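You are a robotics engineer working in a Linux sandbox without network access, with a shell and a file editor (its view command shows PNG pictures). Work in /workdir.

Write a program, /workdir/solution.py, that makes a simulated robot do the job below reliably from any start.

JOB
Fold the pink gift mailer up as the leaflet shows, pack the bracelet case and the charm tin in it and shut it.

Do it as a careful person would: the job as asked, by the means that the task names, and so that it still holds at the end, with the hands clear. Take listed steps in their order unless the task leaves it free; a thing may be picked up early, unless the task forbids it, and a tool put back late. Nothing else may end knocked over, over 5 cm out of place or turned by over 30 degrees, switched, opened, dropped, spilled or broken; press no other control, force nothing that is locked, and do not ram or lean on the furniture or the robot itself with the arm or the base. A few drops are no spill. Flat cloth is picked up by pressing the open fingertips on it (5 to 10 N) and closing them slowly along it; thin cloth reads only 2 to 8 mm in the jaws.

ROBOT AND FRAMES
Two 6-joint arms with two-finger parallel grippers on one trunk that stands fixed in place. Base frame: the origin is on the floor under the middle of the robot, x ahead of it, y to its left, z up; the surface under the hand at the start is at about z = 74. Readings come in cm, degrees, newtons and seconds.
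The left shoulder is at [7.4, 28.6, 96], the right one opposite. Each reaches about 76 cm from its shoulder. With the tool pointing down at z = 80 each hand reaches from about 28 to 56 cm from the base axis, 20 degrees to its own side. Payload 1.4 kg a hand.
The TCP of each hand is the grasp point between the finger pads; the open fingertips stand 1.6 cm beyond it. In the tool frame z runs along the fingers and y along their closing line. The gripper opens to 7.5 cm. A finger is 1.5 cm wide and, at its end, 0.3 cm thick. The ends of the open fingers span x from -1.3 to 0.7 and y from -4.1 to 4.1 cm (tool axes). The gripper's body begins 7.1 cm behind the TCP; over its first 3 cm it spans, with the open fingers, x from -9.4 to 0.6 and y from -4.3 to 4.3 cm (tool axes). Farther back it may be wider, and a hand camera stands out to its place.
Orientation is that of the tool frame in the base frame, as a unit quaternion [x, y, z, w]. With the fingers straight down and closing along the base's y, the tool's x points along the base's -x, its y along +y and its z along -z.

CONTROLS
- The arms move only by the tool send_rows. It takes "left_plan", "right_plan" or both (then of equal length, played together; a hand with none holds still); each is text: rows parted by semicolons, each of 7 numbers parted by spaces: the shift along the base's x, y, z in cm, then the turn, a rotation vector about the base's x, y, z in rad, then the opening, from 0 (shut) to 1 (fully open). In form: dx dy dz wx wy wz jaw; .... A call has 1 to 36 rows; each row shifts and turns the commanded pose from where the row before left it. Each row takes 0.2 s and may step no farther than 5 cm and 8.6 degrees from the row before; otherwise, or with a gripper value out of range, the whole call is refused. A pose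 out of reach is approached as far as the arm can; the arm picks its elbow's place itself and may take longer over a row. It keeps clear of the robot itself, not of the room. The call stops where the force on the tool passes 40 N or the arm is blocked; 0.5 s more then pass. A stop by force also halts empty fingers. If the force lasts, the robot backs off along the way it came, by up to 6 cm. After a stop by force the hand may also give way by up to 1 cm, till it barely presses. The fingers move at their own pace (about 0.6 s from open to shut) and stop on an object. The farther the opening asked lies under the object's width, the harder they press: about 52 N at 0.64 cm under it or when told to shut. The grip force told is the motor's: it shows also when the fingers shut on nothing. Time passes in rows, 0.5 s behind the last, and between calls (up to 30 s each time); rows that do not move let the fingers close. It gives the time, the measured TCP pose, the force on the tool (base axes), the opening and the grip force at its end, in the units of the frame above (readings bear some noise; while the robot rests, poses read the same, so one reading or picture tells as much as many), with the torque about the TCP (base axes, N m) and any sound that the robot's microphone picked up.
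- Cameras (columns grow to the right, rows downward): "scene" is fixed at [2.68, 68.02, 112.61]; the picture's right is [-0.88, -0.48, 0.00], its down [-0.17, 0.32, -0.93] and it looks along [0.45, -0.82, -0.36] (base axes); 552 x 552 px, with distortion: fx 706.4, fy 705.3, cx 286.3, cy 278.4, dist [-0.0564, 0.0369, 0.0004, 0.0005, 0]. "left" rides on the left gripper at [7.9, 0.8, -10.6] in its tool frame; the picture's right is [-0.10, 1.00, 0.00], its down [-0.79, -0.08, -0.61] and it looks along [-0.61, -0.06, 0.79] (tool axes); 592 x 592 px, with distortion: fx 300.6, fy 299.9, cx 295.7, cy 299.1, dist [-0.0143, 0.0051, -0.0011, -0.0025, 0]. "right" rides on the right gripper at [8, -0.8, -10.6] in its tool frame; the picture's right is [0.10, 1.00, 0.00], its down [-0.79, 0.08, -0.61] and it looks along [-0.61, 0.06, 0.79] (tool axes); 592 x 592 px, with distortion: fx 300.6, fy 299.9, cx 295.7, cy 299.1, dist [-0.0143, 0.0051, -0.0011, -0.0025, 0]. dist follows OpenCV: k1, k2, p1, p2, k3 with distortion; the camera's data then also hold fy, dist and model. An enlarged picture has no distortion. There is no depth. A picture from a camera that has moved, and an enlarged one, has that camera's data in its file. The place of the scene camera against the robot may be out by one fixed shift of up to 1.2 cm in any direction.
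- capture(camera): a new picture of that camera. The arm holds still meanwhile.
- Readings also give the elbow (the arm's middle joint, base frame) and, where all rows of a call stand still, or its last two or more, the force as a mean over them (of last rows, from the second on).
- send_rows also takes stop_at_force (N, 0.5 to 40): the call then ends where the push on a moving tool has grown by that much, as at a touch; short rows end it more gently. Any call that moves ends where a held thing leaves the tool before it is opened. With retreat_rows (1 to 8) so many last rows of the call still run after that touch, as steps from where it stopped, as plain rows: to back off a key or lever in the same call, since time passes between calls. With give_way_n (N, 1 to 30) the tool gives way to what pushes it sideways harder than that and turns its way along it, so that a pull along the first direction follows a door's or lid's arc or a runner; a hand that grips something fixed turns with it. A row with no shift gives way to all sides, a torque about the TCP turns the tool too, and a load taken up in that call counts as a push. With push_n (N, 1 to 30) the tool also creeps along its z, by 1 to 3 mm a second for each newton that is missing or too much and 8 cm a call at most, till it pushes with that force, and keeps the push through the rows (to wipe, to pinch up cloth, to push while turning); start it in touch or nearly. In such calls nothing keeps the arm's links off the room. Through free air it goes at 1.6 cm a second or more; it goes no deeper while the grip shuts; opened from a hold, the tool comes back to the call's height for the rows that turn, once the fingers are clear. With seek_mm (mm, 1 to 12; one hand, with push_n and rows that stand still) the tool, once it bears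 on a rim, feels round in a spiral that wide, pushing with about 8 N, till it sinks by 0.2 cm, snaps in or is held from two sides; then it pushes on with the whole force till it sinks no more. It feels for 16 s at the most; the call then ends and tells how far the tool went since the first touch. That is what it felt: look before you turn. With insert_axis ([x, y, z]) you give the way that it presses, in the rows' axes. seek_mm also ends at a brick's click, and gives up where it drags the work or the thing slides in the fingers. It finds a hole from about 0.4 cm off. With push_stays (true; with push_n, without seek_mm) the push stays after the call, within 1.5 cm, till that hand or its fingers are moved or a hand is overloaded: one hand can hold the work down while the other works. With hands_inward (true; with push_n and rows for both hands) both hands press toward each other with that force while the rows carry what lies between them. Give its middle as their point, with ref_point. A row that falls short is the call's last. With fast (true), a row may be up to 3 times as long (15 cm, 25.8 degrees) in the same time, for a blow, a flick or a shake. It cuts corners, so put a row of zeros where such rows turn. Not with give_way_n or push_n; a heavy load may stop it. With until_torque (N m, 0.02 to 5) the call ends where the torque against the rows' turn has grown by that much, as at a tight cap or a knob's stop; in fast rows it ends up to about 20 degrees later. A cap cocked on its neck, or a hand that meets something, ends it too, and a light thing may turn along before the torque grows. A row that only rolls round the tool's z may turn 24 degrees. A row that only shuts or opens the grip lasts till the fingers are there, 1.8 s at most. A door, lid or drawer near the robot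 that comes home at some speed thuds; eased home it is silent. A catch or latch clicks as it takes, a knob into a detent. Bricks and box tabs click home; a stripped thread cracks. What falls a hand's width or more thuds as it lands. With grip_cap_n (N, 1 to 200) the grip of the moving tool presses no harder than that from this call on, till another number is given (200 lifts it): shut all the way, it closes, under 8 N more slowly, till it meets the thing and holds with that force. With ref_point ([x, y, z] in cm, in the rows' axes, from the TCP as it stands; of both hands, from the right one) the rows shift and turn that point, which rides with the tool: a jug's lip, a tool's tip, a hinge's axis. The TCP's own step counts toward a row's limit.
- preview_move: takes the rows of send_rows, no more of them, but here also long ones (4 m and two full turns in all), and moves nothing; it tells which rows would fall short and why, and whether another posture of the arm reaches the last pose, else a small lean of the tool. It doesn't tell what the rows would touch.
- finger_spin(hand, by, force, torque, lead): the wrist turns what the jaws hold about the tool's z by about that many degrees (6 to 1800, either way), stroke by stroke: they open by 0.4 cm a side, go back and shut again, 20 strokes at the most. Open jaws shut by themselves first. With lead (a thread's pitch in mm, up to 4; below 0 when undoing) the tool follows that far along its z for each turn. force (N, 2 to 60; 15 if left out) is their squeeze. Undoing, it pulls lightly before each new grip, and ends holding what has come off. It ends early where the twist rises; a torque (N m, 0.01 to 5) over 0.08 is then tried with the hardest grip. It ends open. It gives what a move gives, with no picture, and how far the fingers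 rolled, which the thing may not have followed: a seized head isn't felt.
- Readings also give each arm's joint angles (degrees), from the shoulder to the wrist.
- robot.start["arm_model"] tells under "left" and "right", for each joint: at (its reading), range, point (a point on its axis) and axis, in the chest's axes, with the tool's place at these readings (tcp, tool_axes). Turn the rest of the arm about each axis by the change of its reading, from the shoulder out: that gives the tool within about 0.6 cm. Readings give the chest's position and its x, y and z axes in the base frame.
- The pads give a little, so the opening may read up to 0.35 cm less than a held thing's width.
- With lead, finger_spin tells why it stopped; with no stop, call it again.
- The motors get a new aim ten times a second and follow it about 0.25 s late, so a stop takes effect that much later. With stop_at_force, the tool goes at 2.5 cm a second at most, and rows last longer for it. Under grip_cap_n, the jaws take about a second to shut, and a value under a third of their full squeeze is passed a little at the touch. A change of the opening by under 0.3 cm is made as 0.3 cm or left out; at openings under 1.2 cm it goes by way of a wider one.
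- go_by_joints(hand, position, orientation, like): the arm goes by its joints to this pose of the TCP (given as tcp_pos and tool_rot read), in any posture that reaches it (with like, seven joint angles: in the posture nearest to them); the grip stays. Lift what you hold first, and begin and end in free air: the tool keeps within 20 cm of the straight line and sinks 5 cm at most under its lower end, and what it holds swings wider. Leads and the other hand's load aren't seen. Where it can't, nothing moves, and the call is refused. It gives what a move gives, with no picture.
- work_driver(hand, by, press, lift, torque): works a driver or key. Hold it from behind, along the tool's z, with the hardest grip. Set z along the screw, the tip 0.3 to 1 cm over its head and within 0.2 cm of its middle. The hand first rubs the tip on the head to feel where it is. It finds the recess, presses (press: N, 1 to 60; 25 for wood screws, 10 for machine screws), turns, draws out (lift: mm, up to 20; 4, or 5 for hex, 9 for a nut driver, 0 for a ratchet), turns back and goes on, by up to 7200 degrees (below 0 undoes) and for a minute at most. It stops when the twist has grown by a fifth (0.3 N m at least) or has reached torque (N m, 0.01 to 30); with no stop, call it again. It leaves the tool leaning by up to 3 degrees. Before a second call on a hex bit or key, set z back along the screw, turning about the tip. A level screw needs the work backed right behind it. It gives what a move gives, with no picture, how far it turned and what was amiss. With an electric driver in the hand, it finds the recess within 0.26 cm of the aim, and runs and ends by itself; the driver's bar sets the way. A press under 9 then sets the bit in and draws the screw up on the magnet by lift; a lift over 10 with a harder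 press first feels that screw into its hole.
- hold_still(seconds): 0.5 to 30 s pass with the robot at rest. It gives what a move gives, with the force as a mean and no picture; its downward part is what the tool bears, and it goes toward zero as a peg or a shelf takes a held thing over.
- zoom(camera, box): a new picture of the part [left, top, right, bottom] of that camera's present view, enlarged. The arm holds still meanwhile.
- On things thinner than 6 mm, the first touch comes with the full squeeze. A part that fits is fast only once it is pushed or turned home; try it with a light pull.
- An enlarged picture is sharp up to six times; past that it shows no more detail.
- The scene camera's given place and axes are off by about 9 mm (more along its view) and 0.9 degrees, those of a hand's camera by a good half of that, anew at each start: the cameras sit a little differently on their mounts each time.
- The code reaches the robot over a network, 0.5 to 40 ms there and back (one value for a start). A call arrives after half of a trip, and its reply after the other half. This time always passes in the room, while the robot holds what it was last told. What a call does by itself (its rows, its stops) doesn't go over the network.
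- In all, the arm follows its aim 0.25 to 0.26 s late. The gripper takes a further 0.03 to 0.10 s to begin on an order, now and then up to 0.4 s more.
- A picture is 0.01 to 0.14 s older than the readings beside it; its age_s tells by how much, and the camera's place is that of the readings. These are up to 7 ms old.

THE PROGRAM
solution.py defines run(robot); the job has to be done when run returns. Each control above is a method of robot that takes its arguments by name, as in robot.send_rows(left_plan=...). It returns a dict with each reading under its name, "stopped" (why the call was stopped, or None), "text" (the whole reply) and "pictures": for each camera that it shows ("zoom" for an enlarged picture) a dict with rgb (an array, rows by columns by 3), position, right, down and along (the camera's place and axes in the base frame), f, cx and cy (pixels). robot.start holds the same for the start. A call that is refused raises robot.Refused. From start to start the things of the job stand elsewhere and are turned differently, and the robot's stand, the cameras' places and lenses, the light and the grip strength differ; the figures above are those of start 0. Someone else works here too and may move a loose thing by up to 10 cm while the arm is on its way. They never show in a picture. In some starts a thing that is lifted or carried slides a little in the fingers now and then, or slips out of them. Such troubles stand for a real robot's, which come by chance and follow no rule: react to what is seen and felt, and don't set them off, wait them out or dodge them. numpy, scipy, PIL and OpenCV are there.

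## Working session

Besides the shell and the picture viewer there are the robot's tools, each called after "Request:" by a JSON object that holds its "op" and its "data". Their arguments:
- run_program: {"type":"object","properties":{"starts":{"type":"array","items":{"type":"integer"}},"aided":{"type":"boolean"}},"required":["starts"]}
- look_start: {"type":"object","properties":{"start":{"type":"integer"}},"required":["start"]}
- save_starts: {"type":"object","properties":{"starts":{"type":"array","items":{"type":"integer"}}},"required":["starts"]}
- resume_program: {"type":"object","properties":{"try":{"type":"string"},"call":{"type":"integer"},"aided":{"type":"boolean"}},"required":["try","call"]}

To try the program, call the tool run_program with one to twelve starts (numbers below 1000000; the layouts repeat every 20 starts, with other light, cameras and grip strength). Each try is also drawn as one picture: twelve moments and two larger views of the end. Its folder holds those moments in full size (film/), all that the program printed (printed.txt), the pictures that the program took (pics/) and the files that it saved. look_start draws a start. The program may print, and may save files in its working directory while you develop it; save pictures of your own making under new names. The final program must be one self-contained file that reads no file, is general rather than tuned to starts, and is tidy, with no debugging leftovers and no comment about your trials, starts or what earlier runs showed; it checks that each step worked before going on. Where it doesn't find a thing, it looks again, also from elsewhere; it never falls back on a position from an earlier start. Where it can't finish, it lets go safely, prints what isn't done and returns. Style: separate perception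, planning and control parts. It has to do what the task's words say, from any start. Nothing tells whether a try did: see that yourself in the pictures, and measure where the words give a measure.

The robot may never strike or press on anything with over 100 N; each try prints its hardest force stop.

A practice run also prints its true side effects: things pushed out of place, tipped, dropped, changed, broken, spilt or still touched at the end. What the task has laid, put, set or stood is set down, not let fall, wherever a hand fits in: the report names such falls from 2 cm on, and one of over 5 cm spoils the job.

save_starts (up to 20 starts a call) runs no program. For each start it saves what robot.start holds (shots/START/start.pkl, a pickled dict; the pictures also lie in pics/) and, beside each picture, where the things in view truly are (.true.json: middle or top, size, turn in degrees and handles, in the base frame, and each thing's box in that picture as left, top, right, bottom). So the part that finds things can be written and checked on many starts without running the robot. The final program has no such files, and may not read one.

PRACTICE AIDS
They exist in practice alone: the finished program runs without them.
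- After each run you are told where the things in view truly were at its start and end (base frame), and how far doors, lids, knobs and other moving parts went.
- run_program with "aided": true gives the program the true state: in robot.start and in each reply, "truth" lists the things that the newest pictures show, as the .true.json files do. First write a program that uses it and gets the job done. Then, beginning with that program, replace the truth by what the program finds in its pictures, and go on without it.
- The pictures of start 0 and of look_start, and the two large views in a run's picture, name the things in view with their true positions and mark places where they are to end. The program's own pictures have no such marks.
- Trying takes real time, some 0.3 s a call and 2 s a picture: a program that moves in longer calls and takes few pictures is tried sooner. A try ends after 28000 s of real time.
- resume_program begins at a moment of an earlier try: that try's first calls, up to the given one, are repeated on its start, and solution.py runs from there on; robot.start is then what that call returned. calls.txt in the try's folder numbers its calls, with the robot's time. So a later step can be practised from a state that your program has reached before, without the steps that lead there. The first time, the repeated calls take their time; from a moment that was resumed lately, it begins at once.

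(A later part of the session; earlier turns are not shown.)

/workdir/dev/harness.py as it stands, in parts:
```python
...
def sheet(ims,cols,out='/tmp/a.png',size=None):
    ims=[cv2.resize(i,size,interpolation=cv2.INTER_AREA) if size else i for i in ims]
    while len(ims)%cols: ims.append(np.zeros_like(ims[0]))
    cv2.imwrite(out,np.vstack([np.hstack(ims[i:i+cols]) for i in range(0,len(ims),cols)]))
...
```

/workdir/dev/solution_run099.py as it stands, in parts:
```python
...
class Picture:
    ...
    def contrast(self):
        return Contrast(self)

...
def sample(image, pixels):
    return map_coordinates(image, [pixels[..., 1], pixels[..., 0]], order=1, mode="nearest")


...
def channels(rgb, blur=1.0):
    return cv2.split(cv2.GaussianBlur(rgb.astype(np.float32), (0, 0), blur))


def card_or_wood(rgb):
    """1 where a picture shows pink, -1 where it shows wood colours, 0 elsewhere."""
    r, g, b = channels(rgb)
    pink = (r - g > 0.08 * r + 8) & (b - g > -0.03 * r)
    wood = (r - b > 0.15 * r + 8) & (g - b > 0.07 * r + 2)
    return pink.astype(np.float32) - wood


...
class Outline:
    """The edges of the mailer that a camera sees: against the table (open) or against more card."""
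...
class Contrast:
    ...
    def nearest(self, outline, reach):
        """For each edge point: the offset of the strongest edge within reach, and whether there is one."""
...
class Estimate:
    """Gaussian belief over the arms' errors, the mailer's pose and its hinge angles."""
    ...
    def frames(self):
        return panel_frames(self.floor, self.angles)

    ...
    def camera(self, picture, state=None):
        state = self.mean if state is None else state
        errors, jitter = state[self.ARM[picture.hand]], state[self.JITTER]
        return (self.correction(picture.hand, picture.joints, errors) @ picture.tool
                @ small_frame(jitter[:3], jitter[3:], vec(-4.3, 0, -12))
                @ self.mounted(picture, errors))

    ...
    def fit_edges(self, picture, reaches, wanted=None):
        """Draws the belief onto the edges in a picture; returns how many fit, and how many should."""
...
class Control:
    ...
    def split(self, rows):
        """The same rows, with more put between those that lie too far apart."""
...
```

Request:
{"op": "run_program", "data": {"starts": [310,311,312,313,314,320], "aided": true}}

```text
start 310: the program ran to its end; ended at 1712 s after 988 calls; force stops 0; side effects: none; picture: runs/100_start310/film.png
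truly, at the start (base frame, cm): pink gift mailer middle [32.3, 10.9, 74.1], turned 173.0 degrees; bracelet case middle [34.4, -29.5, 74.9], turned -153.0 degrees; pink gift mailer inside top [32.2, 10.7, 74.3], turned 173.0 degrees; charm tin middle [32.4, 39.2, 74.8], turned 90.0 degrees; pink gift mailer back wall middle [31.1, 0.4, 74.1], turned to -0.0 degrees (shut 90.0, open 0.0); pink gift mailer lid middle [29.9, -9.5, 74.1], turned to 0.0 degrees (shut 90.0, open 0.0); pink gift mailer right lid wing middle [19.6, -8.7, 74.1], turned to 0.0 degrees (shut 90.0, open 0.0); pink gift mailer right back ear middle [19.7, 2.0, 74.1], turned to 0.0 degrees (shut 90.0, open 0.0); pink gift mailer left lid wing middle [40.2, -11.0, 74.1], turned to 0.0 degrees (shut 90.0, open 0.0); pink gift mailer wall top middle [33.8, 24.5, 74.1], turned to -0.0 degrees (shut 90.0, open 0.0); pink gift mailer lid flap middle [28.8, -19.0, 74.1], turned to 0.0 degrees (shut 90.0, open 0.0); pink gift mailer front wall middle [33.5, 21.3, 74.1], turned to -0.0 degrees (shut 90.0, open 0.0); pink gift mailer inner wall middle [34.2, 27.6, 74.1], turned to -0.0 degrees (shut 90.0, open 0.0); pink gift mailer left back ear middle [42.5, -0.6, 74.1], turned to 0.0 degrees (shut 90.0, open 0.0); pink gift mailer right side middle [20.8, 12.2, 74.1], turned to -0.0 degrees (shut 90.0, open 0.0); pink gift mailer right front ear middle [22.0, 22.4, 74.1], turned to -0.0 degrees (shut 90.0, open 0.0)
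truly, at the end (base frame, cm): pink gift mailer middle [40.3, 4.9, 74.1], turned 179.0 degrees; pink gift mailer inside top [40.3, 4.7, 74.3], turned 179.0 degrees; pink gift mailer wall top middle [40.4, 12.3, 79.8], turned to 90.7 degrees (shut 90.0, open 0.0); pink gift mailer front wall middle [40.4, 12.6, 77.0], turned to 89.5 degrees (shut 90.0, open 0.0); pink gift mailer inner wall middle [40.4, 11.9, 77.0], turned to 88.8 degrees (shut 90.0, open 0.0); pink gift mailer lid flap middle [40.4, 11.4, 77.3], turned to 86.9 degrees (shut 90.0, open 0.0); folding leaflet middle [60.4, 38.8, 87.3], turned 91.0 degrees; pink gift mailer right side middle [31.6, 5.1, 77.0], turned to 89.4 degrees (shut 90.0, open 0.0); pink gift mailer right lid wing middle [32.3, 4.6, 77.6], turned to 97.0 degrees (shut 90.0, open 0.0); pink gift mailer lid middle [40.2, 4.2, 79.8], turned to 92.8 degrees (shut 90.0, open 0.0); pink gift mailer right back ear middle [34.4, -2.3, 77.0], turned to 89.5 degrees (shut 90.0, open 0.0); pink gift mailer back wall middle [40.1, -2.9, 77.0], turned to 87.8 degrees (shut 90.0, open 0.0); pink gift mailer left lid wing middle [48.2, 4.4, 77.6], turned to 96.6 degrees (shut 90.0, open 0.0); pink gift mailer left side middle [48.9, 4.7, 77.0], turned to 89.4 degrees (shut 90.0, open 0.0); pink gift mailer left back ear middle [45.9, -2.5, 77.0], turned to 89.5 degrees (shut 90.0, open 0.0)
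truly, parts that move: pink gift mailer back wall turns from 90 (shut) to 0 (open) degrees: -0 at the start, -1.7 to 90.5 on the way, 87.8 at the end; pink gift mailer lid turns from 90 (shut) to 0 (open) degrees: 0 at the start, -0.7 to 92.8 on the way, 92.8 at the end; pink gift mailer right lid wing turns from 90 (shut) to 0 (open) degrees: 0 at the start, 0 to 162.9 on the way, 97 at the end; pink gift mailer right back ear turns from 90 (shut) to 0 (open) degrees: 0 at the start, -3.8 to 166.5 on the way, 89.5 at the end; pink gift mailer left lid wing turns from 90 (shut) to 0 (open) degrees: 0 at the start, 0 to 162.3 on the way, 96.6 at the end; pink gift mailer wall top turns from 90 (shut) to 0 (open) degrees: -0 at the start, -0 to 91.6 on the way, 90.7 at the end; pink gift mailer lid flap turns from 90 (shut) to 0 (open) degrees: 0 at the start, 0 to 117.6 on the way, 86.9 at the end; pink gift mailer front wall turns from 90 (shut) to 0 (open) degrees: -0 at the start, -0.2 to 90.5 on the way, 89.5 at the end

start 311: the program ran to its end; ended at 721 s after 402 calls; force stops 0; side effects: none; picture: runs/100_start311/film.png
truly, at the start (base frame, cm): pink gift mailer middle [32.3, -1.7, 74.1], turned 168.0 degrees; bracelet case middle [36.0, -46.5, 74.9], turned 1.0 degrees; pink gift mailer inside top [32.3, -1.9, 74.3], turned 168.0 degrees; charm tin middle [25.7, 30.0, 74.8], turned -16.0 degrees; pink gift mailer front wall middle [34.4, 8.6, 74.1], turned to -0.0 degrees (shut 90.0, open 0.0); pink gift mailer wall top middle [35.1, 11.7, 74.1], turned to -0.0 degrees (shut 90.0, open 0.0); pink gift mailer inner wall middle [35.7, 14.8, 74.1], turned to -0.0 degrees (shut 90.0, open 0.0); pink gift mailer right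 front ear middle [23.1, 10.7, 74.1], turned to -0.0 degrees (shut 90.0, open 0.0); pink gift mailer right side middle [21.0, 0.6, 74.1], turned to -0.0 degrees (shut 90.0, open 0.0); pink gift mailer left front ear middle [45.7, 6.0, 74.1], turned to -0.0 degrees (shut 90.0, open 0.0); pink gift mailer left side middle [43.6, -4.1, 74.1], turned to -0.0 degrees (shut 90.0, open 0.0); pink gift mailer back wall middle [30.2, -12.0, 74.1], turned to -0.0 degrees (shut 90.0, open 0.0); pink gift mailer right back ear middle [19.0, -9.4, 74.1], turned to 0.0 degrees (shut 90.0, open 0.0); pink gift mailer left back ear middle [41.5, -14.1, 74.1], turned to 0.0 degrees (shut 90.0, open 0.0); pink gift mailer lid flap middle [26.2, -31.2, 74.1], turned to 0.0 degrees (shut 90.0, open 0.0); folding leaflet middle [60.1, 24.0, 87.3], turned 90.0 degrees
truly, at the end (base frame, cm): pink gift mailer middle [38.2, 10.8, 74.2], turned 179.0 degrees; bracelet case middle [36.0, -46.5, 74.9], turned 1.0 degrees; pink gift mailer inside top [38.2, 10.7, 74.3], turned 179.0 degrees; pink gift mailer left side middle [47.4, 10.7, 77.0], turned to 79.2 degrees (shut 90.0, open 0.0); pink gift mailer left front ear middle [47.6, 20.9, 76.9], turned to -1.2 degrees (shut 90.0, open 0.0); pink gift mailer front wall middle [38.3, 21.4, 74.2], turned to 0.0 degrees (shut 90.0, open 0.0); pink gift mailer left back ear middle [47.2, 0.4, 76.9], turned to -1.2 degrees (shut 90.0, open 0.0); pink gift mailer right side middle [26.7, 11.0, 74.2], turned to 0.1 degrees (shut 90.0, open 0.0); pink gift mailer back wall middle [38.0, 0.3, 74.1], turned to -0.0 degrees (shut 90.0, open 0.0); pink gift mailer wall top middle [38.4, 24.6, 74.2], turned to 0.8 degrees (shut 90.0, open 0.0); pink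 gift mailer right front ear middle [26.8, 21.3, 74.2], turned to 0.1 degrees (shut 90.0, open 0.0); pink gift mailer inner wall middle [38.5, 27.7, 74.5], turned to 5.8 degrees (shut 90.0, open 0.0); pink gift mailer right back ear middle [26.5, 0.8, 74.2], turned to 0.1 degrees (shut 90.0, open 0.0); pink gift mailer lid flap middle [37.6, -19.2, 74.2], turned to 0.2 degrees (shut 90.0, open 0.0); folding leaflet middle [60.5, 23.8, 87.3], turned 91.0 degrees; pink gift mailer lid middle [37.8, -9.7, 74.1], turned to 0.0 degrees (shut 90.0, open 0.0)
truly, parts that move: pink gift mailer front wall turns from 90 (shut) to 0 (open) degrees: -0 at the start, -0.2 to -0 on the way, 0 at the end; pink gift mailer wall top turns from 90 (shut) to 0 (open) degrees: -0 at the start, -0 to 14 on the way, 0.8 at the end; pink gift mailer inner wall turns from 90 (shut) to 0 (open) degrees: -0 at the start, -0.5 to 20 on the way, 5.8 at the end; pink gift mailer right front ear turns from 90 (shut) to 0 (open) degrees: -0 at the start, -0 to 0.1 on the way, 0.1 at the end; pink gift mailer right side turns from 90 (shut) to 0 (open) degrees: -0 at the start, -0 to 0.1 on the way, 0.1 at the end; pink gift mailer left front ear turns from 90 (shut) to 0 (open) degrees: -0 at the start, -1.9 to 0.3 on the way, -1.2 at the end; pink gift mailer left side turns from 90 (shut) to 0 (open) degrees: -0 at the start, -0 to 135.3 on the way, 79.2 at the end; pink gift mailer back wall turns from 90 (shut) to 0 (open) degrees: -0 at the start, -0 to 0.1 on the way, -0 at the end
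Could not lay out the blank: the mailer is not where it was seen.
Could not lift the inner wall: the mailer is not where it was seen.
Could not find the mailer again: the mailer is not where it was seen.
Could not fold the far side: the mailer is not where it was seen.
Could not fold the near side: the mailer is not where it was seen.

start 312: the program ran to its end; ended at 1324 s after 726 calls; force stops 0; side effects: none; picture: runs/100_start312/film.png
truly, at the start (base frame, cm): pink gift mailer middle [45.3, 4.5, 74.1], turned 160.0 degrees; bracelet case middle [61.5, -47.0, 74.9], turned 59.0 degrees; pink gift mailer inside top [45.2, 4.3, 74.3], turned 160.0 degrees; charm tin middle [42.8, 44.7, 74.8], turned 98.0 degrees; pink gift mailer right side middle [34.4, 8.4, 74.1], turned to -0.0 degrees (shut 90.0, open 0.0); pink gift mailer right front ear middle [37.9, 18.0, 74.1], turned to -0.0 degrees (shut 90.0, open 0.0); pink gift mailer right back ear middle [31.0, -1.3, 74.1], turned to 0.0 degrees (shut 90.0, open 0.0); pink gift mailer front wall middle [48.8, 14.4, 74.1], turned to -0.0 degrees (shut 90.0, open 0.0); pink gift mailer wall top middle [49.9, 17.4, 74.1], turned to -0.0 degrees (shut 90.0, open 0.0); pink gift mailer inner wall middle [50.9, 20.4, 74.1], turned to -0.0 degrees (shut 90.0, open 0.0); pink gift mailer back wall middle [41.8, -5.4, 74.1], turned to -0.0 degrees (shut 90.0, open 0.0); pink gift mailer lid flap middle [35.2, -23.8, 74.1], turned to 0.0 degrees (shut 90.0, open 0.0); pink gift mailer right lid wing middle [28.5, -11.7, 74.1], turned to 0.0 degrees (shut 90.0, open 0.0); pink gift mailer left side middle [56.1, 0.6, 74.1], turned to -0.0 degrees (shut 90.0, open 0.0); pink gift mailer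 left front ear middle [59.6, 10.3, 74.1], turned to -0.0 degrees (shut 90.0, open 0.0); pink gift mailer lid middle [38.4, -14.8, 74.1], turned to -0.0 degrees (shut 90.0, open 0.0)
truly, at the end (base frame, cm): pink gift mailer middle [43.4, 8.8, 74.1], turned -178.0 degrees; pink gift mailer wall top middle [43.2, 16.1, 79.9], turned to 90.2 degrees (shut 90.0, open 0.0); pink gift mailer front wall middle [43.2, 16.5, 77.0], turned to 89.5 degrees (shut 90.0, open 0.0); pink gift mailer inner wall middle [43.2, 15.8, 77.0], turned to 89.0 degrees (shut 90.0, open 0.0); pink gift mailer lid flap middle [43.2, 15.3, 77.4], turned to 87.3 degrees (shut 90.0, open 0.0); pink gift mailer left front ear middle [48.9, 16.3, 77.0], turned to 89.6 degrees (shut 90.0, open 0.0); pink gift mailer right side middle [34.7, 8.5, 77.0], turned to 89.3 degrees (shut 90.0, open 0.0); pink gift mailer right lid wing middle [35.4, 8.2, 77.6], turned to 94.3 degrees (shut 90.0, open 0.0); pink gift mailer lid middle [43.4, 8.1, 79.8], turned to 92.5 degrees (shut 90.0, open 0.0); pink gift mailer left lid wing middle [51.4, 8.6, 77.6], turned to 96.0 degrees (shut 90.0, open 0.0); pink gift mailer left side middle [52.1, 9.0, 77.0], turned to 89.3 degrees (shut 90.0, open 0.0); pink gift mailer right back ear middle [37.9, 1.3, 77.0], turned to 89.5 degrees (shut 90.0, open 0.0); pink gift mailer back wall middle [43.6, 1.0, 77.0], turned to 87.8 degrees (shut 90.0, open 0.0); pink gift mailer left back ear middle [49.3, 1.6, 77.0], turned to 89.5 degrees (shut 90.0, open 0.0)
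truly, parts that move: pink gift mailer right side turns from 90 (shut) to 0 (open) degrees: -0 at the start, -1.2 to 137.8 on the way, 89.3 at the end; pink gift mailer right front ear turns from 90 (shut) to 0 (open) degrees: -0 at the start, -6.7 to 162.2 on the way, 89.6 at the end; pink gift mailer right back ear turns from 90 (shut) to 0 (open) degrees: 0 at the start, -6.7 to 166.4 on the way, 89.5 at the end; pink gift mailer front wall turns from 90 (shut) to 0 (open) degrees: -0 at the start, -0.2 to 90.5 on the way, 89.5 at the end; pink gift mailer wall top turns from 90 (shut) to 0 (open) degrees: -0 at the start, -0 to 91.4 on the way, 90.2 at the end; pink gift mailer inner wall turns from 90 (shut) to 0 (open) degrees: -0 at the start, -0.5 to 122.1 on the way, 89 at the end; pink gift mailer back wall turns from 90 (shut) to 0 (open) degrees: -0 at the start, -1.3 to 90.5 on the way, 87.8 at the end; pink gift mailer lid flap turns from 90 (shut) to 0 (open) degrees: 0 at the start, 0 to 125.4 on the way, 87.3 at the end

start 313: the program ran to its end; ended at 1605 s after 916 calls; force stops 0; side effects: none; picture: runs/100_start313/film.png
truly, at the start (base frame, cm): pink gift mailer middle [36.3, -1.9, 74.1], turned -170.0 degrees; bracelet case middle [45.0, -59.0, 74.9], turned -133.0 degrees; pink gift mailer inside top [36.3, -2.1, 74.3], turned -170.0 degrees; charm tin middle [22.8, 24.7, 74.8], turned 17.0 degrees; pink gift mailer right front ear middle [23.2, 6.1, 74.1], turned to -0.0 degrees (shut 90.0, open 0.0); pink gift mailer front wall middle [34.4, 8.5, 74.1], turned to -0.0 degrees (shut 90.0, open 0.0); pink gift mailer wall top middle [33.9, 11.6, 74.1], turned to -0.0 degrees (shut 90.0, open 0.0);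 pink gift mailer right side middle [25.0, -3.9, 74.1], turned to -0.0 degrees (shut 90.0, open 0.0); pink gift mailer inner wall middle [33.3, 14.7, 74.1], turned to -0.0 degrees (shut 90.0, open 0.0); pink gift mailer right back ear middle [26.8, -14.0, 74.1], turned to 0.0 degrees (shut 90.0, open 0.0); pink gift mailer left front ear middle [45.8, 10.3, 74.1], turned to -0.0 degrees (shut 90.0, open 0.0); pink gift mailer back wall middle [38.2, -12.3, 74.1], turned to -0.0 degrees (shut 90.0, open 0.0); pink gift mailer left side middle [47.6, 0.2, 74.1], turned to -0.0 degrees (shut 90.0, open 0.0); pink gift mailer left back ear middle [49.5, -9.9, 74.1], turned to 0.0 degrees (shut 90.0, open 0.0); pink gift mailer lid flap middle [41.7, -31.5, 74.1], turned to 0.0 degrees (shut 90.0, open 0.0); pink gift mailer right lid wing middle [29.8, -24.3, 74.1], turned to 0.0 degrees (shut 90.0, open 0.0)
truly, at the end (base frame, cm): pink gift mailer middle [39.0, 6.6, 74.1], turned -180.0 degrees; pink gift mailer inside top [39.0, 6.4, 74.3], turned -180.0 degrees; pink gift mailer wall top middle [38.9, 13.9, 79.9], turned to 90.0 degrees (shut 90.0, open 0.0); pink gift mailer right front ear middle [33.2, 13.9, 77.0], turned to 89.6 degrees (shut 90.0, open 0.0); pink gift mailer front wall middle [38.9, 14.2, 77.0], turned to 89.5 degrees (shut 90.0, open 0.0); pink gift mailer inner wall middle [38.9, 13.5, 77.0], turned to 89.3 degrees (shut 90.0, open 0.0); pink gift mailer lid flap middle [38.9, 13.1, 77.3], turned to 86.9 degrees (shut 90.0, open 0.0); pink gift mailer left front ear middle [44.7, 13.9, 77.0], turned to 89.6 degrees (shut 90.0, open 0.0); pink gift mailer right side middle [30.3, 6.5, 77.0], turned to 89.4 degrees (shut 90.0, open 0.0);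 pink gift mailer right lid wing middle [31.0, 6.1, 77.6], turned to 94.7 degrees (shut 90.0, open 0.0); folding leaflet middle [60.1, 24.0, 87.3], turned 90.0 degrees; pink gift mailer lid middle [39.0, 5.9, 79.8], turned to 92.9 degrees (shut 90.0, open 0.0); pink gift mailer left lid wing middle [47.0, 6.2, 77.6], turned to 94.6 degrees (shut 90.0, open 0.0); mailer leaflet middle [64.9, -21.5, 87.3], turned -86.0 degrees; pink gift mailer left side middle [47.7, 6.6, 77.0], turned to 89.4 degrees (shut 90.0, open 0.0); pink gift mailer right back ear middle [33.3, -0.8, 77.0], turned to 89.5 degrees (shut 90.0, open 0.0)
truly, parts that move: pink gift mailer right front ear turns from 90 (shut) to 0 (open) degrees: -0 at the start, -10.9 to 165.6 on the way, 89.6 at the end; pink gift mailer front wall turns from 90 (shut) to 0 (open) degrees: -0 at the start, -0.2 to 90.5 on the way, 89.5 at the end; pink gift mailer wall top turns from 90 (shut) to 0 (open) degrees: -0 at the start, -0 to 91.1 on the way, 90 at the end; pink gift mailer right side turns from 90 (shut) to 0 (open) degrees: -0 at the start, -0 to 140.1 on the way, 89.4 at the end; pink gift mailer inner wall turns from 90 (shut) to 0 (open) degrees: -0 at the start, -0.7 to 121.5 on the way, 89.3 at the end; pink gift mailer right back ear turns from 90 (shut) to 0 (open) degrees: 0 at the start, -10.9 to 166.2 on the way, 89.5 at the end; pink gift mailer left front ear turns from 90 (shut) to 0 (open) degrees: -0 at the start, -9 to 150.7 on the way, 89.6 at the end; pink gift mailer back wall turns from 90 (shut) to 0 (open) degrees: -0 at the start, -1.7 to 90.4 on the way, 87.9 at the end

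start 314: the program ran to its end; ended at 1617 s after 940 calls; force stops 0; side effects: none; picture: runs/100_start314/film.png
truly, at the start (base frame, cm): pink gift mailer middle [38.2, 3.9, 74.1], turned 177.0 degrees; bracelet case middle [41.8, -40.7, 74.9], turned 24.0 degrees; pink gift mailer inside top [38.2, 3.7, 74.3], turned 177.0 degrees; charm tin middle [38.3, 33.7, 74.8], turned -66.0 degrees; pink gift mailer right front ear middle [27.2, 14.6, 74.1], turned to -0.0 degrees (shut 90.0, open 0.0); pink gift mailer front wall middle [38.7, 14.4, 74.1], turned to -0.0 degrees (shut 90.0, open 0.0); pink gift mailer right side middle [26.7, 4.4, 74.1], turned to -0.0 degrees (shut 90.0, open 0.0); pink gift mailer wall top middle [38.8, 17.6, 74.1], turned to -0.0 degrees (shut 90.0, open 0.0); pink gift mailer inner wall middle [38.9, 20.7, 74.1], turned to -0.0 degrees (shut 90.0, open 0.0); pink gift mailer right lid wing middle [26.8, -16.5, 74.1], turned to 0.0 degrees (shut 90.0, open 0.0); pink gift mailer lid middle [37.2, -16.6, 74.1], turned to 0.0 degrees (shut 90.0, open 0.0); pink gift mailer right back ear middle [26.2, -5.9, 74.1], turned to 0.0 degrees (shut 90.0, open 0.0); pink gift mailer back wall middle [37.7, -6.7, 74.1], turned to -0.0 degrees (shut 90.0, open 0.0); pink gift mailer left front ear middle [50.1, 13.6, 74.1], turned to -0.0 degrees (shut 90.0, open 0.0); pink gift mailer lid flap middle [36.8, -26.2, 74.1], turned to 0.0 degrees (shut 90.0, open 0.0); pink gift mailer left side middle [49.7, 3.3, 74.1], turned to -0.0 degrees (shut 90.0, open 0.0)
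truly, at the end (base frame, cm): pink gift mailer middle [41.6, 7.1, 74.1], turned -178.0 degrees; pink gift mailer inside top [41.7, 6.9, 74.3], turned -178.0 degrees; pink gift mailer right front ear middle [35.7, 14.2, 77.0], turned to 89.6 degrees (shut 90.0, open 0.0); pink gift mailer wall top middle [41.4, 14.4, 79.8], turned to 90.5 degrees (shut 90.0, open 0.0); pink gift mailer front wall middle [41.4, 14.8, 77.0], turned to 89.5 degrees (shut 90.0, open 0.0); pink gift mailer inner wall middle [41.4, 14.0, 77.0], turned to 88.8 degrees (shut 90.0, open 0.0); pink gift mailer lid flap middle [41.4, 13.6, 77.3], turned to 87.2 degrees (shut 90.0, open 0.0); pink gift mailer left front ear middle [47.1, 14.6, 77.0], turned to 89.6 degrees (shut 90.0, open 0.0); pink gift mailer right side middle [33.0, 6.8, 77.0], turned to 89.4 degrees (shut 90.0, open 0.0); pink gift mailer right lid wing middle [33.6, 6.4, 77.6], turned to 92.7 degrees (shut 90.0, open 0.0); pink gift mailer lid middle [41.7, 6.4, 79.8], turned to 92.7 degrees (shut 90.0, open 0.0); folding leaflet middle [65.1, 39.0, 87.3], turned 90.0 degrees; pink gift mailer left lid wing middle [49.6, 7.0, 77.6], turned to 95.7 degrees (shut 90.0, open 0.0); pink gift mailer left side middle [50.3, 7.4, 77.0], turned to 89.4 degrees (shut 90.0, open 0.0); pink gift mailer right back ear middle [36.2, -0.4, 77.0], turned to 90.8 degrees (shut 90.0, open 0.0); pink gift mailer back wall middle [41.9, -0.7, 77.0], turned to 87.9 degrees (shut 90.0, open 0.0)
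truly, parts that move: pink gift mailer right front ear turns from 90 (shut) to 0 (open) degrees: -0 at the start, -0 to 162 on the way, 89.6 at the end; pink gift mailer front wall turns from 90 (shut) to 0 (open) degrees: -0 at the start, -0.2 to 90.5 on the way, 89.5 at the end; pink gift mailer right side turns from 90 (shut) to 0 (open) degrees: -0 at the start, -0 to 134.1 on the way, 89.4 at the end; pink gift mailer wall top turns from 90 (shut) to 0 (open) degrees: -0 at the start, -0 to 91.7 on the way, 90.5 at the end; pink gift mailer inner wall turns from 90 (shut) to 0 (open) degrees: -0 at the start, -0.6 to 123.2 on the way, 88.8 at the end; pink gift mailer right lid wing turns from 90 (shut) to 0 (open) degrees: 0 at the start, 0 to 156.5 on the way, 92.7 at the end; pink gift mailer lid turns from 90 (shut) to 0 (open) degrees: 0 at the start, -0.4 to 92.7 on the way, 92.7 at the end; pink gift mailer right back ear turns from 90 (shut) to 0 (open) degrees: 0 at the start, -0.3 to 167.4 on the way, 90.8 at the end

start 320: the program ran to its end; ended at 1661 s after 971 calls; force stops 0; side effects: none; picture: runs/100_start320/film.png
truly, at the start (base frame, cm): pink gift mailer middle [41.2, -7.4, 74.1], turned 155.0 degrees; bracelet case middle [54.6, -49.3, 74.9], turned -121.0 degrees; pink gift mailer inside top [41.1, -7.6, 74.3], turned 155.0 degrees; charm tin middle [40.7, 23.3, 74.8], turned -142.0 degrees; pink gift mailer right front ear middle [35.1, 6.7, 74.1], turned to -0.0 degrees (shut 90.0, open 0.0); pink gift mailer right side middle [30.8, -2.6, 74.1], turned to -0.0 degrees (shut 90.0, open 0.0); pink gift mailer front wall middle [45.6, 2.1, 74.1], turned to -0.0 degrees (shut 90.0, open 0.0); pink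 gift mailer wall top middle [47.0, 5.0, 74.1], turned to -0.0 degrees (shut 90.0, open 0.0); pink gift mailer inner wall middle [48.3, 7.8, 74.1], turned to -0.0 degrees (shut 90.0, open 0.0); pink gift mailer right back ear middle [26.4, -11.9, 74.1], turned to 0.0 degrees (shut 90.0, open 0.0); pink gift mailer lid flap middle [28.5, -34.7, 74.1], turned to 0.0 degrees (shut 90.0, open 0.0); pink gift mailer back wall middle [36.7, -17.0, 74.1], turned to -0.0 degrees (shut 90.0, open 0.0); pink gift mailer left front ear middle [55.9, -3.0, 74.1], turned to -0.0 degrees (shut 90.0, open 0.0); pink gift mailer left side middle [51.6, -12.3, 74.1], turned to -0.0 degrees (shut 90.0, open 0.0); pink gift mailer right lid wing middle [23.0, -21.9, 74.1], turned to 0.0 degrees (shut 90.0, open 0.0); pink gift mailer left lid wing middle [41.8, -30.7, 74.1], turned to 0.0 degrees (shut 90.0, open 0.0)
truly, at the end (base frame, cm): pink gift mailer middle [39.1, 6.9, 74.1], turned -178.0 degrees; pink gift mailer inside top [39.1, 6.7, 74.3], turned -178.0 degrees; pink gift mailer wall top middle [38.9, 14.3, 79.9], turned to 90.4 degrees (shut 90.0, open 0.0); pink gift mailer right front ear middle [33.1, 14.1, 77.0], turned to 89.6 degrees (shut 90.0, open 0.0); pink gift mailer front wall middle [38.9, 14.6, 77.0], turned to 89.5 degrees (shut 90.0, open 0.0); pink gift mailer inner wall middle [38.9, 13.9, 77.0], turned to 88.8 degrees (shut 90.0, open 0.0); pink gift mailer lid flap middle [38.9, 13.4, 77.4], turned to 87.2 degrees (shut 90.0, open 0.0); pink gift mailer left front ear middle [44.6, 14.4, 77.0], turned to 89.6 degrees (shut 90.0, open 0.0); pink gift mailer right side middle [30.4, 6.7, 77.0], turned to 89.4 degrees (shut 90.0, open 0.0); pink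 gift mailer right lid wing middle [31.1, 6.3, 77.6], turned to 94.5 degrees (shut 90.0, open 0.0); pink gift mailer lid middle [39.1, 6.2, 79.8], turned to 92.6 degrees (shut 90.0, open 0.0); folding leaflet middle [65.4, 30.4, 87.3], turned 88.0 degrees; pink gift mailer left lid wing middle [47.1, 6.8, 77.6], turned to 94.6 degrees (shut 90.0, open 0.0); pink gift mailer left side middle [47.8, 7.2, 77.0], turned to 89.4 degrees (shut 90.0, open 0.0); pink gift mailer right back ear middle [33.6, -0.6, 77.0], turned to 89.5 degrees (shut 90.0, open 0.0); pink gift mailer back wall middle [39.3, -0.8, 77.0], turned to 87.8 degrees (shut 90.0, open 0.0)
truly, parts that move: pink gift mailer right front ear turns from 90 (shut) to 0 (open) degrees: -0 at the start, -18.5 to 160.2 on the way, 89.6 at the end; pink gift mailer right side turns from 90 (shut) to 0 (open) degrees: -0 at the start, -0 to 143 on the way, 89.4 at the end; pink gift mailer front wall turns from 90 (shut) to 0 (open) degrees: -0 at the start, -0.2 to 90.6 on the way, 89.5 at the end; pink gift mailer wall top turns from 90 (shut) to 0 (open) degrees: -0 at the start, -0 to 91.6 on the way, 90.4 at the end; pink gift mailer inner wall turns from 90 (shut) to 0 (open) degrees: -0 at the start, -0.9 to 122.4 on the way, 88.8 at the end; pink gift mailer right back ear turns from 90 (shut) to 0 (open) degrees: 0 at the start, -18.5 to 166.9 on the way, 89.5 at the end; pink gift mailer lid flap turns from 90 (shut) to 0 (open) degrees: 0 at the start, 0 to 120.5 on the way, 87.2 at the end; pink gift mailer back wall turns from 90 (shut) to 0 (open) degrees: -0 at the start, -1.5 to 90.5 on the way, 87.8 at the end
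```

```bash
cd /workdir; grep -E "LOOK|STEP|TROUBLE|THING" runs/100_start311/log.txt | cut -c1-200; ls runs/100_start311 | tr '\n' ' '; sed -n 150,230p dev/harness.py | cut -c1-220 | head -50
```

```text
STEP #0 find the blank  t=0 [40.  0.  0.]
THING #31 bracelet case [ 35.7 -46.4] err[-0.3  0.1] 0 tilt0
THING #31 charm tin [25.4 30.1] err[-0.3  0.1] 16 tilt0
STEP #31 lay out the blank  t=41 [ 32.   -1.8 -11.8]
THING #52 charm tin [25.7 30.1] err[0.  0.1] 16 tilt0
THING #67 charm tin [25.9 34.7] err[0.3 0. ] 17 tilt0
LOOK #99 left FAILED pose[29.  6.  0.] err[-1.3 -0.8  1. ]
LOOK #103 left FAILED pose[29.  6.  0.] err[-1.3 -0.8  1. ]
TROUBLE #103 the mailer is not where it was seen work:247 > set_out:76 > bring_side:41 > bring_mailer:37 > checked:174 > look:223
STEP #103 find the mailer again  t=149 [29.  6.  0.]
LOOK #126 right ok pose[30.2  6.8 -0.9] err[-0.1  0.   0.1]
LOOK #130 left ok pose[30.1  6.8 -0.8] err[-0.2 -0.   0.2]
LOOK #135 right ok pose[30.2  6.8 -1.2] err[-0.1 -0.  -0.2]
STEP #135 lay out the blank  t=215 [30.2  6.8 -1.2]
STEP #182 lift the inner wall  t=297 [30.1  7.  -0.3]
LOOK #203 left FAILED pose[30.1  7.  -0.3] err[-0.2  0.1 -0.3] I=6(-5.7)
LOOK #207 left FAILED pose[30.1  7.  -0.3] err[-0.2  0.1 -0.3] I=6(-5.7)
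TROUBLE #207 the mailer is not where it was seen work:247 > lift_inner:81 > checked:174 > look:223
STEP #207 find the mailer again  t=354 [30.1  7.  -0.3]
LOOK #230 right ok pose[30.3  6.8 -0.5] err[ 0.  -0.1 -0.5] I=6(+0.6)
LOOK #234 left FAILED pose[30.3  6.8 -0.5] err[ 0.  -0.1 -0.5] I=6(+0.6)
LOOK #238 left FAILED pose[30.3  6.8 -0.5] err[ 0.  -0.1 -0.5] I=6(+0.6)
TROUBLE #238 the mailer is not where it was seen work:247 > find_mailer:266 > look:223
STEP #238 find the mailer again  t=412 [30.3  6.8 -0.5]
LOOK #261 right ok pose[30.3  6.9 -0.5] err[-0.  -0.  -0.5] I=6(+2.2)
LOOK #265 left ok pose[30.3  6.9 -0.5] err[-0.  -0.  -0.5] I=6(+2.3)
LOOK #270 right ok pose[30.4  6.8 -0.9] err[ 0.1 -0.1 -0.9]
STEP #270 fold the far side  t=477 [30.4  6.8 -0.9]
LOOK #293 left FAILED pose[30.4  6.8 -0.9] err[ 0.  -0.1  0.1] fS=14(-15.2)
LOOK #297 left FAILED pose[30.4  6.8 -0.9] err[ 0.  -0.1  0.1] fS=14(-15.2)
TROUBLE #297 the mailer is not where it was seen work:247 > <lambda>:219 > fold_side:89 > checked:174 > look:223
STEP #297 find the mailer again  t=542 [30.4  6.8 -0.9]
LOOK #320 right ok pose[30.4  6.9 -0.7] err[ 0.  -0.   0.3] I=6(+2.1) fS=14(-1.4)
LOOK #324 left ok pose[30.5  6.8 -0.4] err[ 0.1 -0.1  0.6] I=6(+5.0) fS=14(-3.9)
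LOOK #329 right ok pose[30.4  6.8 -1. ] err[ 0.  -0.1  0. ] fS=14(-3.2)
STEP #329 fold the far side  t=609 [30.4  6.8 -1. ]
LOOK #360 left ok pose[28.7  6.4  1.6] err[-0.2  0.3  0.6] fS=80(-1.4)
STEP #360 fold the near side  t=662 [28.7  6.4  1.6]
LOOK #398 left FAILED pose[40. 12.  0.] err[1.8 1.2 1. ]
LOOK #402 left FAILED pose[40. 12.  0.] err[1.8 1.2 1. ]
TROUBLE #402 the mailer is not where it was seen work:247 > <lambda>:219 > fold_side:87 > bring_side:41 > bring_mailer:37 > checked:174 > look:223
calls.txt ck_000.pkl ck_031.pkl ck_103.pkl ck_135.pkl ck_182.pkl ck_207.pkl ck_238.pkl ck_270.pkl ck_297.pkl ck_329.pkl ck_360.pkl film film.png log.txt look_099.pkl look_103.pkl look_126.pkl look_130.pkl look_135.pkl look_203.pkl look_207.pkl look_230.pkl look_234.pkl look_238.pkl look_261.pkl look_265.pkl look_270.pkl look_293.pkl look_297.pkl look_320.pkl look_324.pkl look_329.pkl look_360.pkl look_398.pkl look_402.pkl pics printed.txt solution.py thing_031.pkl thing_052.pkl thing_067.pkl Estimate.shows=_dev_shows
def _dev_note(j,pictures,things):
    r=j.control.robot
    if CFG['mock']:
        for th in things:
            if th not in j.sightings and th.name in r.T: j.sightings[th]=(vec(*r.T[th.name]['centre'][:2]),r.T[th.name]['yaw'])
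        return things
    seen=_note(j,pictures,things); views=j.estimate.views(pictures)
    for p in pictures: p.__dict__.pop('contrast',None)
    pickle.dump(dict(views=views,names=[t.name for t in things],T=dict(r.T),where=where()),open('thing_%03d.pkl'%r.n,'wb'))
    for th in things:
        s='THING #%d %s %s'%(r.n,th.name,j.sightings[th][0].round(1) if th in seen else 'NOT SEEN')
        if th in seen and th.name in r.T: t=r.T[th.name]; s+=' err%s %.0f tilt%s'%((j.sightings[th][0]-t['centre'][:2]).round(1),wrap(j.sightings[th][1]-t['yaw'],180),t['tilt'])
        log(s)
    return seen
Mover.note_things=_dev_note
def save_job(j,name):
    c=j.control; r=c.robot; c.robot=None; S=j.sightings; j.sightings={t.name:v for t,v in S.items()}; rd=c.reading; c.reading={k:v for k,v in rd.items() if k not in('pictures','truth')}
    try: pickle.dump(dict(obj=j,n=r.n,T=r.T),open('ck_%03d.pkl'%r.n,'wb'))
    finally: c.robot=r; j.sightings=S; c.reading=rd
def load_job(robot,path):
    d=pickle.load(open(path,'rb')); r=Spy(robot); r.n=d['n']; r.T={**d['T'],**r.T}; j=d['obj']; j.control.robot=r
    j.sightings={t:j.sightings[t.name] for t in THINGS if t.name in j.sightings}
    for k,v in dict(overloads=0,adrift=set()).items(): j.control.__dict__.setdefault(k,v)
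    j.control.__dict__.setdefault('clicked',j.__dict__.get('locked',False))
    for k,v in dict(passed=set(),seated=j.control.clicked,unsure={},hoped={},pressed=False,fixed=set(TRAY) if j.__dict__.get('locked') else set(),lost=False,surveys=1,tries=Counter(),calibrated=True).items(): j.__dict__.
    if j.__dict__.get('closed'): j.fixed|=set(COVER)
    return j
def begin(robot,ck=None,**cfg):
    j=load_job(robot,ck) if ck else Job(Spy(robot))
    CFG.update(job=j,mock=type(robot).__name__=='Mock',**cfg)
    if CFG['mock']: mock_perception(j)
    return j
def mock_perception(j):
    r=j.control.robot
    def fit_pose(e,pictures,wanted=None):
        if j.room is None: cen,yaw=r.box(); e.place((*cen[:2],yaw),1,1)
        return True
    Estimate.fit_pose=fit_pose
    class R(Room):
        def see_table(s,views): pass
        def __init__(s,views,card,things):
            import __main__; i=__main__.START; s.y=np.arange(-68,68,0.25); E=EDGES[i]; s.edge=E; s.stands=np.where(s.y>-2,E+34.8,np.where(s.y>-36,E+36.5,86))
    globals()['Room']=R; globals()['save_job']=lambda *a:None
    Packer.holds=lambda s,t:True
    _press=Folder.__dict__.get('_press',Folder.press_front); Folder._press=_press
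    def press(s,*a): _press(s,*a); s.control.clicked=True
    Folder.press_front=press
EDGES=[22,30.75,17,16,25,19,23,20,22,20,17,15.5,28.5,14.75,21,24,20,21,24,30.75]
class Halt(BaseException): pass
```

```bash
cd /workdir; cat > /tmp/lk.py <<'E'
import sys; sys.path.insert(0,'/workdir/dev')
from harness import *
import harness
ims=[]
for f in sys.argv[1:]:
    d=pickle.load(open(f,'rb')); e=Estimate(d['arms']); e.mean,e.cov=d['pre'][0].copy(),d['pre'][1].copy()
    for p in d['pictures']:
        r=e.fit_edges(p,WIDE_TO_FINE); print(f,r,e.mean[e.POSE])
        cam=e.camera(p); o=Outline(p,cam,e.frames()); off,good=p.contrast.nearest(o,3); hid=sample(p.contrast.hidden,o.pixels)>0.5
        im=p.rgb[...,::-1].copy()
        for q,op,g,of,h in zip(o.pixels,o.open,good,off,hid):
            if op and not h: cv2.circle(im,tuple(int(round(v)) for v in q),1,(0,255,0) if g and abs(of)<1.5 else (255,0,0) if g else (0,0,0),-1)
        ims.append(im[:430]); 
        c=p.contrast.colour; ims.append((np.dstack([c<0,p.contrast.hidden>0,c>0])*200).astype(np.uint8)[:430])
sheet(ims,4)
E
python3 /tmp/lk.py runs/100_start311/look_203.pkl runs/100_start311/look_398.pkl
```

```text
runs/100_start311/look_203.pkl [158. 225.] [29.81  6.78 -1.55]
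runs/100_start311/look_203.pkl [ 55. 238.] [30.06  6.79 -1.5 ]
runs/100_start311/look_398.pkl [ 80. 185.] [37.85 11.09 -0.86]
runs/100_start311/look_398.pkl [ 48. 162.] [38.07 11.06 -0.9 ]
```

View /tmp/a.png

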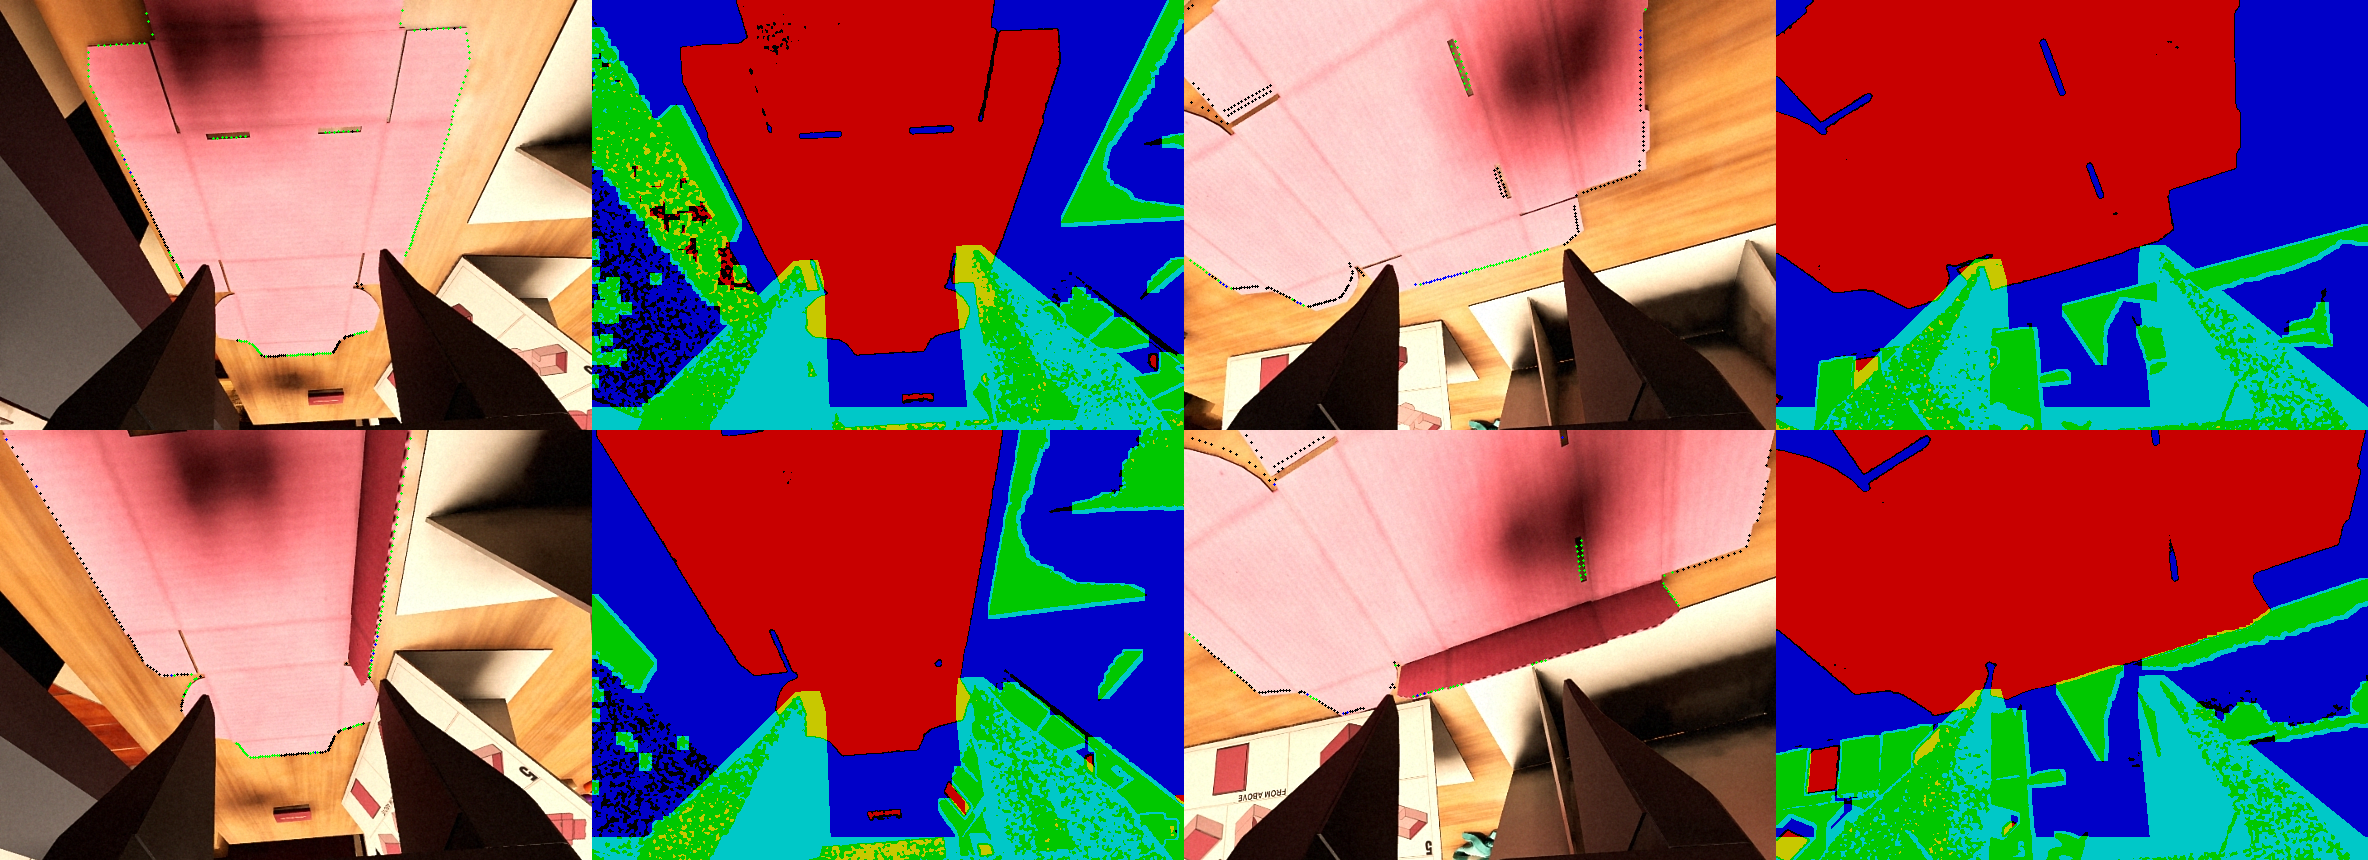

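```bash
cd /workdir; ls dev/*.py dev/*.sh | tr '\n' ' '; echo; ls runs/*/look_*.pkl | wc -l; ls runs/*/look_*.pkl | cut -d/ -f2 | sort -u | tr '\n' ' ' | cut -c1-2500; echo; cat dev/lookbench.py 2>/dev/null | head -40
```

```text
dev/allmock.sh dev/armerr.py dev/bench.py dev/brief.sh dev/cam0.py dev/clear.py dev/earlook.py dev/earstat.py dev/endview.py dev/feas.py dev/fitbody.py dev/fitclear.py dev/fitclear2.py dev/fitclear3.py dev/fittrunk.py dev/flat0.py dev/geo.py dev/harness.py dev/last.sh dev/layouts.py dev/lg.sh dev/lib0.py dev/liftstats.py dev/lock.sh dev/meas.py dev/mock.py dev/mont.py dev/ortho.py dev/probe_shut.py dev/reach.py dev/regress.py dev/relook.py dev/roomview.py dev/scan_near.py dev/shut2.py dev/shutstat.py dev/sol_drive.py dev/sol_res.py dev/solution_run099.py dev/solution_safe1.py dev/stiff.py dev/sub.py dev/sum.sh dev/sum2.sh dev/thingbench.py dev/tips0.py dev/tuck.sh 
2143
050_start14 051_start14 052_start14 053_start14 054_start14 055_start14 057_start14 058_start1 058_start34 059_start1 059_start13 061_start1 061_start13 062_start12 062_start24 062_start3 062_start33 063_start11 063_start12 063_start23 063_start4 064_start17 064_start19 064_start43 064_start7 065_start0 065_start2 065_start27 065_start5 065_start6 065_start8 066_start5 070_start10 070_start15 070_start16 070_start18 070_start21 070_start9 072_start9 073_start9 075_start121 075_start122 075_start123 075_start124 075_start127 075_start128 075_start132 075_start133 077_start140 077_start141 077_start142 077_start145 077_start146 077_start149 077_start150 077_start151 078_start151 079_start142 080_start128 085_start151 085_start152 085_start153 085_start154 085_start155 085_start156 085_start157 085_start159 091_start201 091_start202 091_start207 091_start210 091_start211 091_start212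 091_start213 091_start214 093_start211 094_start211 095_start210 096_start210 098_start215 098_start216 098_start217 098_start218 098_start219 098_start220 098_start223 098_start224 100_start310 100_start311 100_start312 100_start313 100_start314 100_start320 
```

```bash
cd /workdir; cat > /tmp/col.py <<'E'
import sys; sys.path.insert(0,'/workdir/dev')
from harness import *
rows=[]; seen=set()
for d in sorted(glob.glob('runs/*'))[::-1]:
    s=d.split('start')[1]
    if s in seen: continue
    for h in HANDS:
        fs=sorted(glob.glob(d+'/pics/*_%s.png'%h),key=lambda f:int(os.path.basename(f).split('_')[0]))
        if len(fs)<16: continue
        seen.add(s); out=[]
        for f in fs[8:20:2]:
            im=cv2.imread(f)[:250,:,::-1]; c=card_or_wood(im); r,g,b=channels(im,0.7); p=r+b-2*g; q=p/(r+g+b+30)
            if (c>0).sum()<5000 or (c<0).sum()<5000: continue
            out.append([np.percentile(p[c>0],25),np.median(p[c<0]),np.percentile(q[c>0],25),np.median(q[c<0]),np.median((b-g)[c>0]),np.median((b-g)[c<0]),np.percentile(((r-g)/r)[c>0],10)])
        if out: rows.append((np.median(out,0),s,h))
rows.sort(key=lambda r:r[0][0]-r[0][1])
for r in rows[:12]+rows[len(rows)//2:len(rows)//2+2]+rows[-2:]: print(r[1],r[2],r[0])
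print(len(rows))
E
python3 /tmp/col.py
```

```text
124 right [ 62.75  13.08   0.09   0.04  11.39 -55.18   0.18]
311 left [ 65.83   6.83   0.1    0.02  -0.65 -61.36   0.23]
14 left [ 75.75  14.45   0.29   0.04  10.94 -40.78   0.48]
302 right [ 66.6    2.52   0.1    0.01  11.38 -62.65   0.18]
313 right [ 75.2   10.7    0.12   0.02  14.12 -48.9    0.25]
204 right [ 72.6    6.79   0.11   0.03   4.03 -53.01   0.25]
301 left [ 72.88   5.38   0.11   0.03   4.3  -33.01   0.26]
301 right [ 77.69   6.47   0.12   0.03   6.81 -36.92   0.27]
3 right [ 78.5    6.66   0.24   0.03  18.04 -32.94   0.39]
124 left [ 79.13   6.13   0.14   0.02   8.44 -47.93   0.3 ]
146 left [ 68.13  -5.02   0.16  -0.02  12.58 -39.52   0.3 ]
204 left [ 81.79   8.63   0.13   0.02   6.11 -56.68   0.28]
43 left [ 76.49 -16.51   0.15  -0.03  11.16 -56.41   0.25]
207 right [ 80.58 -12.45   0.13  -0.02  10.49 -54.61   0.28]
105 right [114.54   0.15   0.19   0.    19.   -55.58   0.36]
205 right [104.66 -11.93   0.18  -0.02  10.75 -64.25   0.32]
181
```

```bash
cd /workdir; cat dev/regress.py; cat dev/relook.py
```

```text
"""Replay saved looks: python3 dev/regress.py files; prints hinge errors over 4 degrees."""
import os; os.environ['OMP_NUM_THREADS']=os.environ['OPENBLAS_NUM_THREADS']='1'
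import sys; sys.path.insert(0,'/workdir/dev')
from harness import *
import harness, multiprocessing as mp
cv2.setNumThreads(1)
def one(f):
    d=pickle.load(open(f,'rb')); T=d['T']
    if 'pink gift mailer' not in T or 'back' in d['changed'] and d['changed']['back'][1]>50: return f,None,[]
    e=Estimate(d['arms']); e.mean,e.cov=d['pre'][0].copy(),d['pre'][1].copy(); ch={h:(a,min(b,104 if 'ear' in h else 102)) for h,(a,b) in d['changed'].items()}
    locked=e.angles['front']>80
    if os.environ.get('EARS') and d['pictures'][0].hand=='left' and not d['changed']:
        for h in EARS:
            if e.angles[h]>45 and not (locked and h in TRAY): ch[h]=(e.angles[h]-32,min(e.angles[h]+10,102))
    ok=harness._track(e,d['pictures'],ch)
    return f,ok,[(h,T[h]['now'],e.angles[h]-T[h]['now']) for h in ch if h in T and h in d['fresh']]
if __name__=='__main__':
    R=mp.Pool(2).map(one,sys.argv[1:],4); E={}
    for f,ok,errs in R:
        bad=[(SH[h],round(a),round(x,1)) for h,a,x in errs if abs(x)>4]
        if ok is False or bad: print(f[5:],'' if ok else 'FAILED',bad)
        for h,a,x in errs: E.setdefault(h.replace('far ','').replace('near ','')+(' low' if a<30 else ''),[]).append(x)
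    for h,x in E.items(): print(h,len(x),np.percentile(x,[0,10,50,90,100]).round(1))
"""Re-run saved looks offline: python3 dev/relook.py [-v] files"""
import sys; sys.path.insert(0,'/workdir/dev')
from harness import *
import harness
def relook(f):
    d=pickle.load(open(f,'rb')); e=Estimate(d['arms']); e.mean,e.cov=d['pre'][0].copy(),d['pre'][1].copy(); t=time.time()
    ok=harness._track(e,d['pictures'],d['changed']); T=d['T']; s='%s %s %.1fs'%(f.split('runs/')[-1],'ok' if ok else 'FAILED',time.time()-t); worst=0 if ok else 99
    if 'pink gift mailer' in T:
        m=T['pink gift mailer']; s+=' err%s'%(e.mean[e.POSE]-np.r_[m['centre'][:2],m['yaw']%360-180]).round(1)
        for h in HINGES:
            if h in T and h in d['fresh']:
                x=e.angles[h]-T[h]['now']; worst=max(worst,abs(x))
                if h in d['changed'] or abs(x)>2.5: s+=' %s=%.0f(%+.1f)'%(SH[h],T[h]['now'],x)
    else: s+=' pose%s '%e.mean[e.POSE].round(1)+' '.join('%s=%.0f'%(SH[h],e.angles[h]) for h in d['changed'])
    return d,e,s,worst
if __name__=='__main__':
    v='-v' in sys.argv; ims=[]; lim=[float(a[2:]) for a in sys.argv if a.startswith('-w')]
    for f in [a for a in sys.argv[1:] if a[0]!='-']:
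        d,e,s,w=relook(f)
        if not lim or w>lim[0]: print(s,flush=True)
        if v: ims+=[overlay(e,p)[:400] for p in d['pictures']]
    if v: sheet(ims,2)
```

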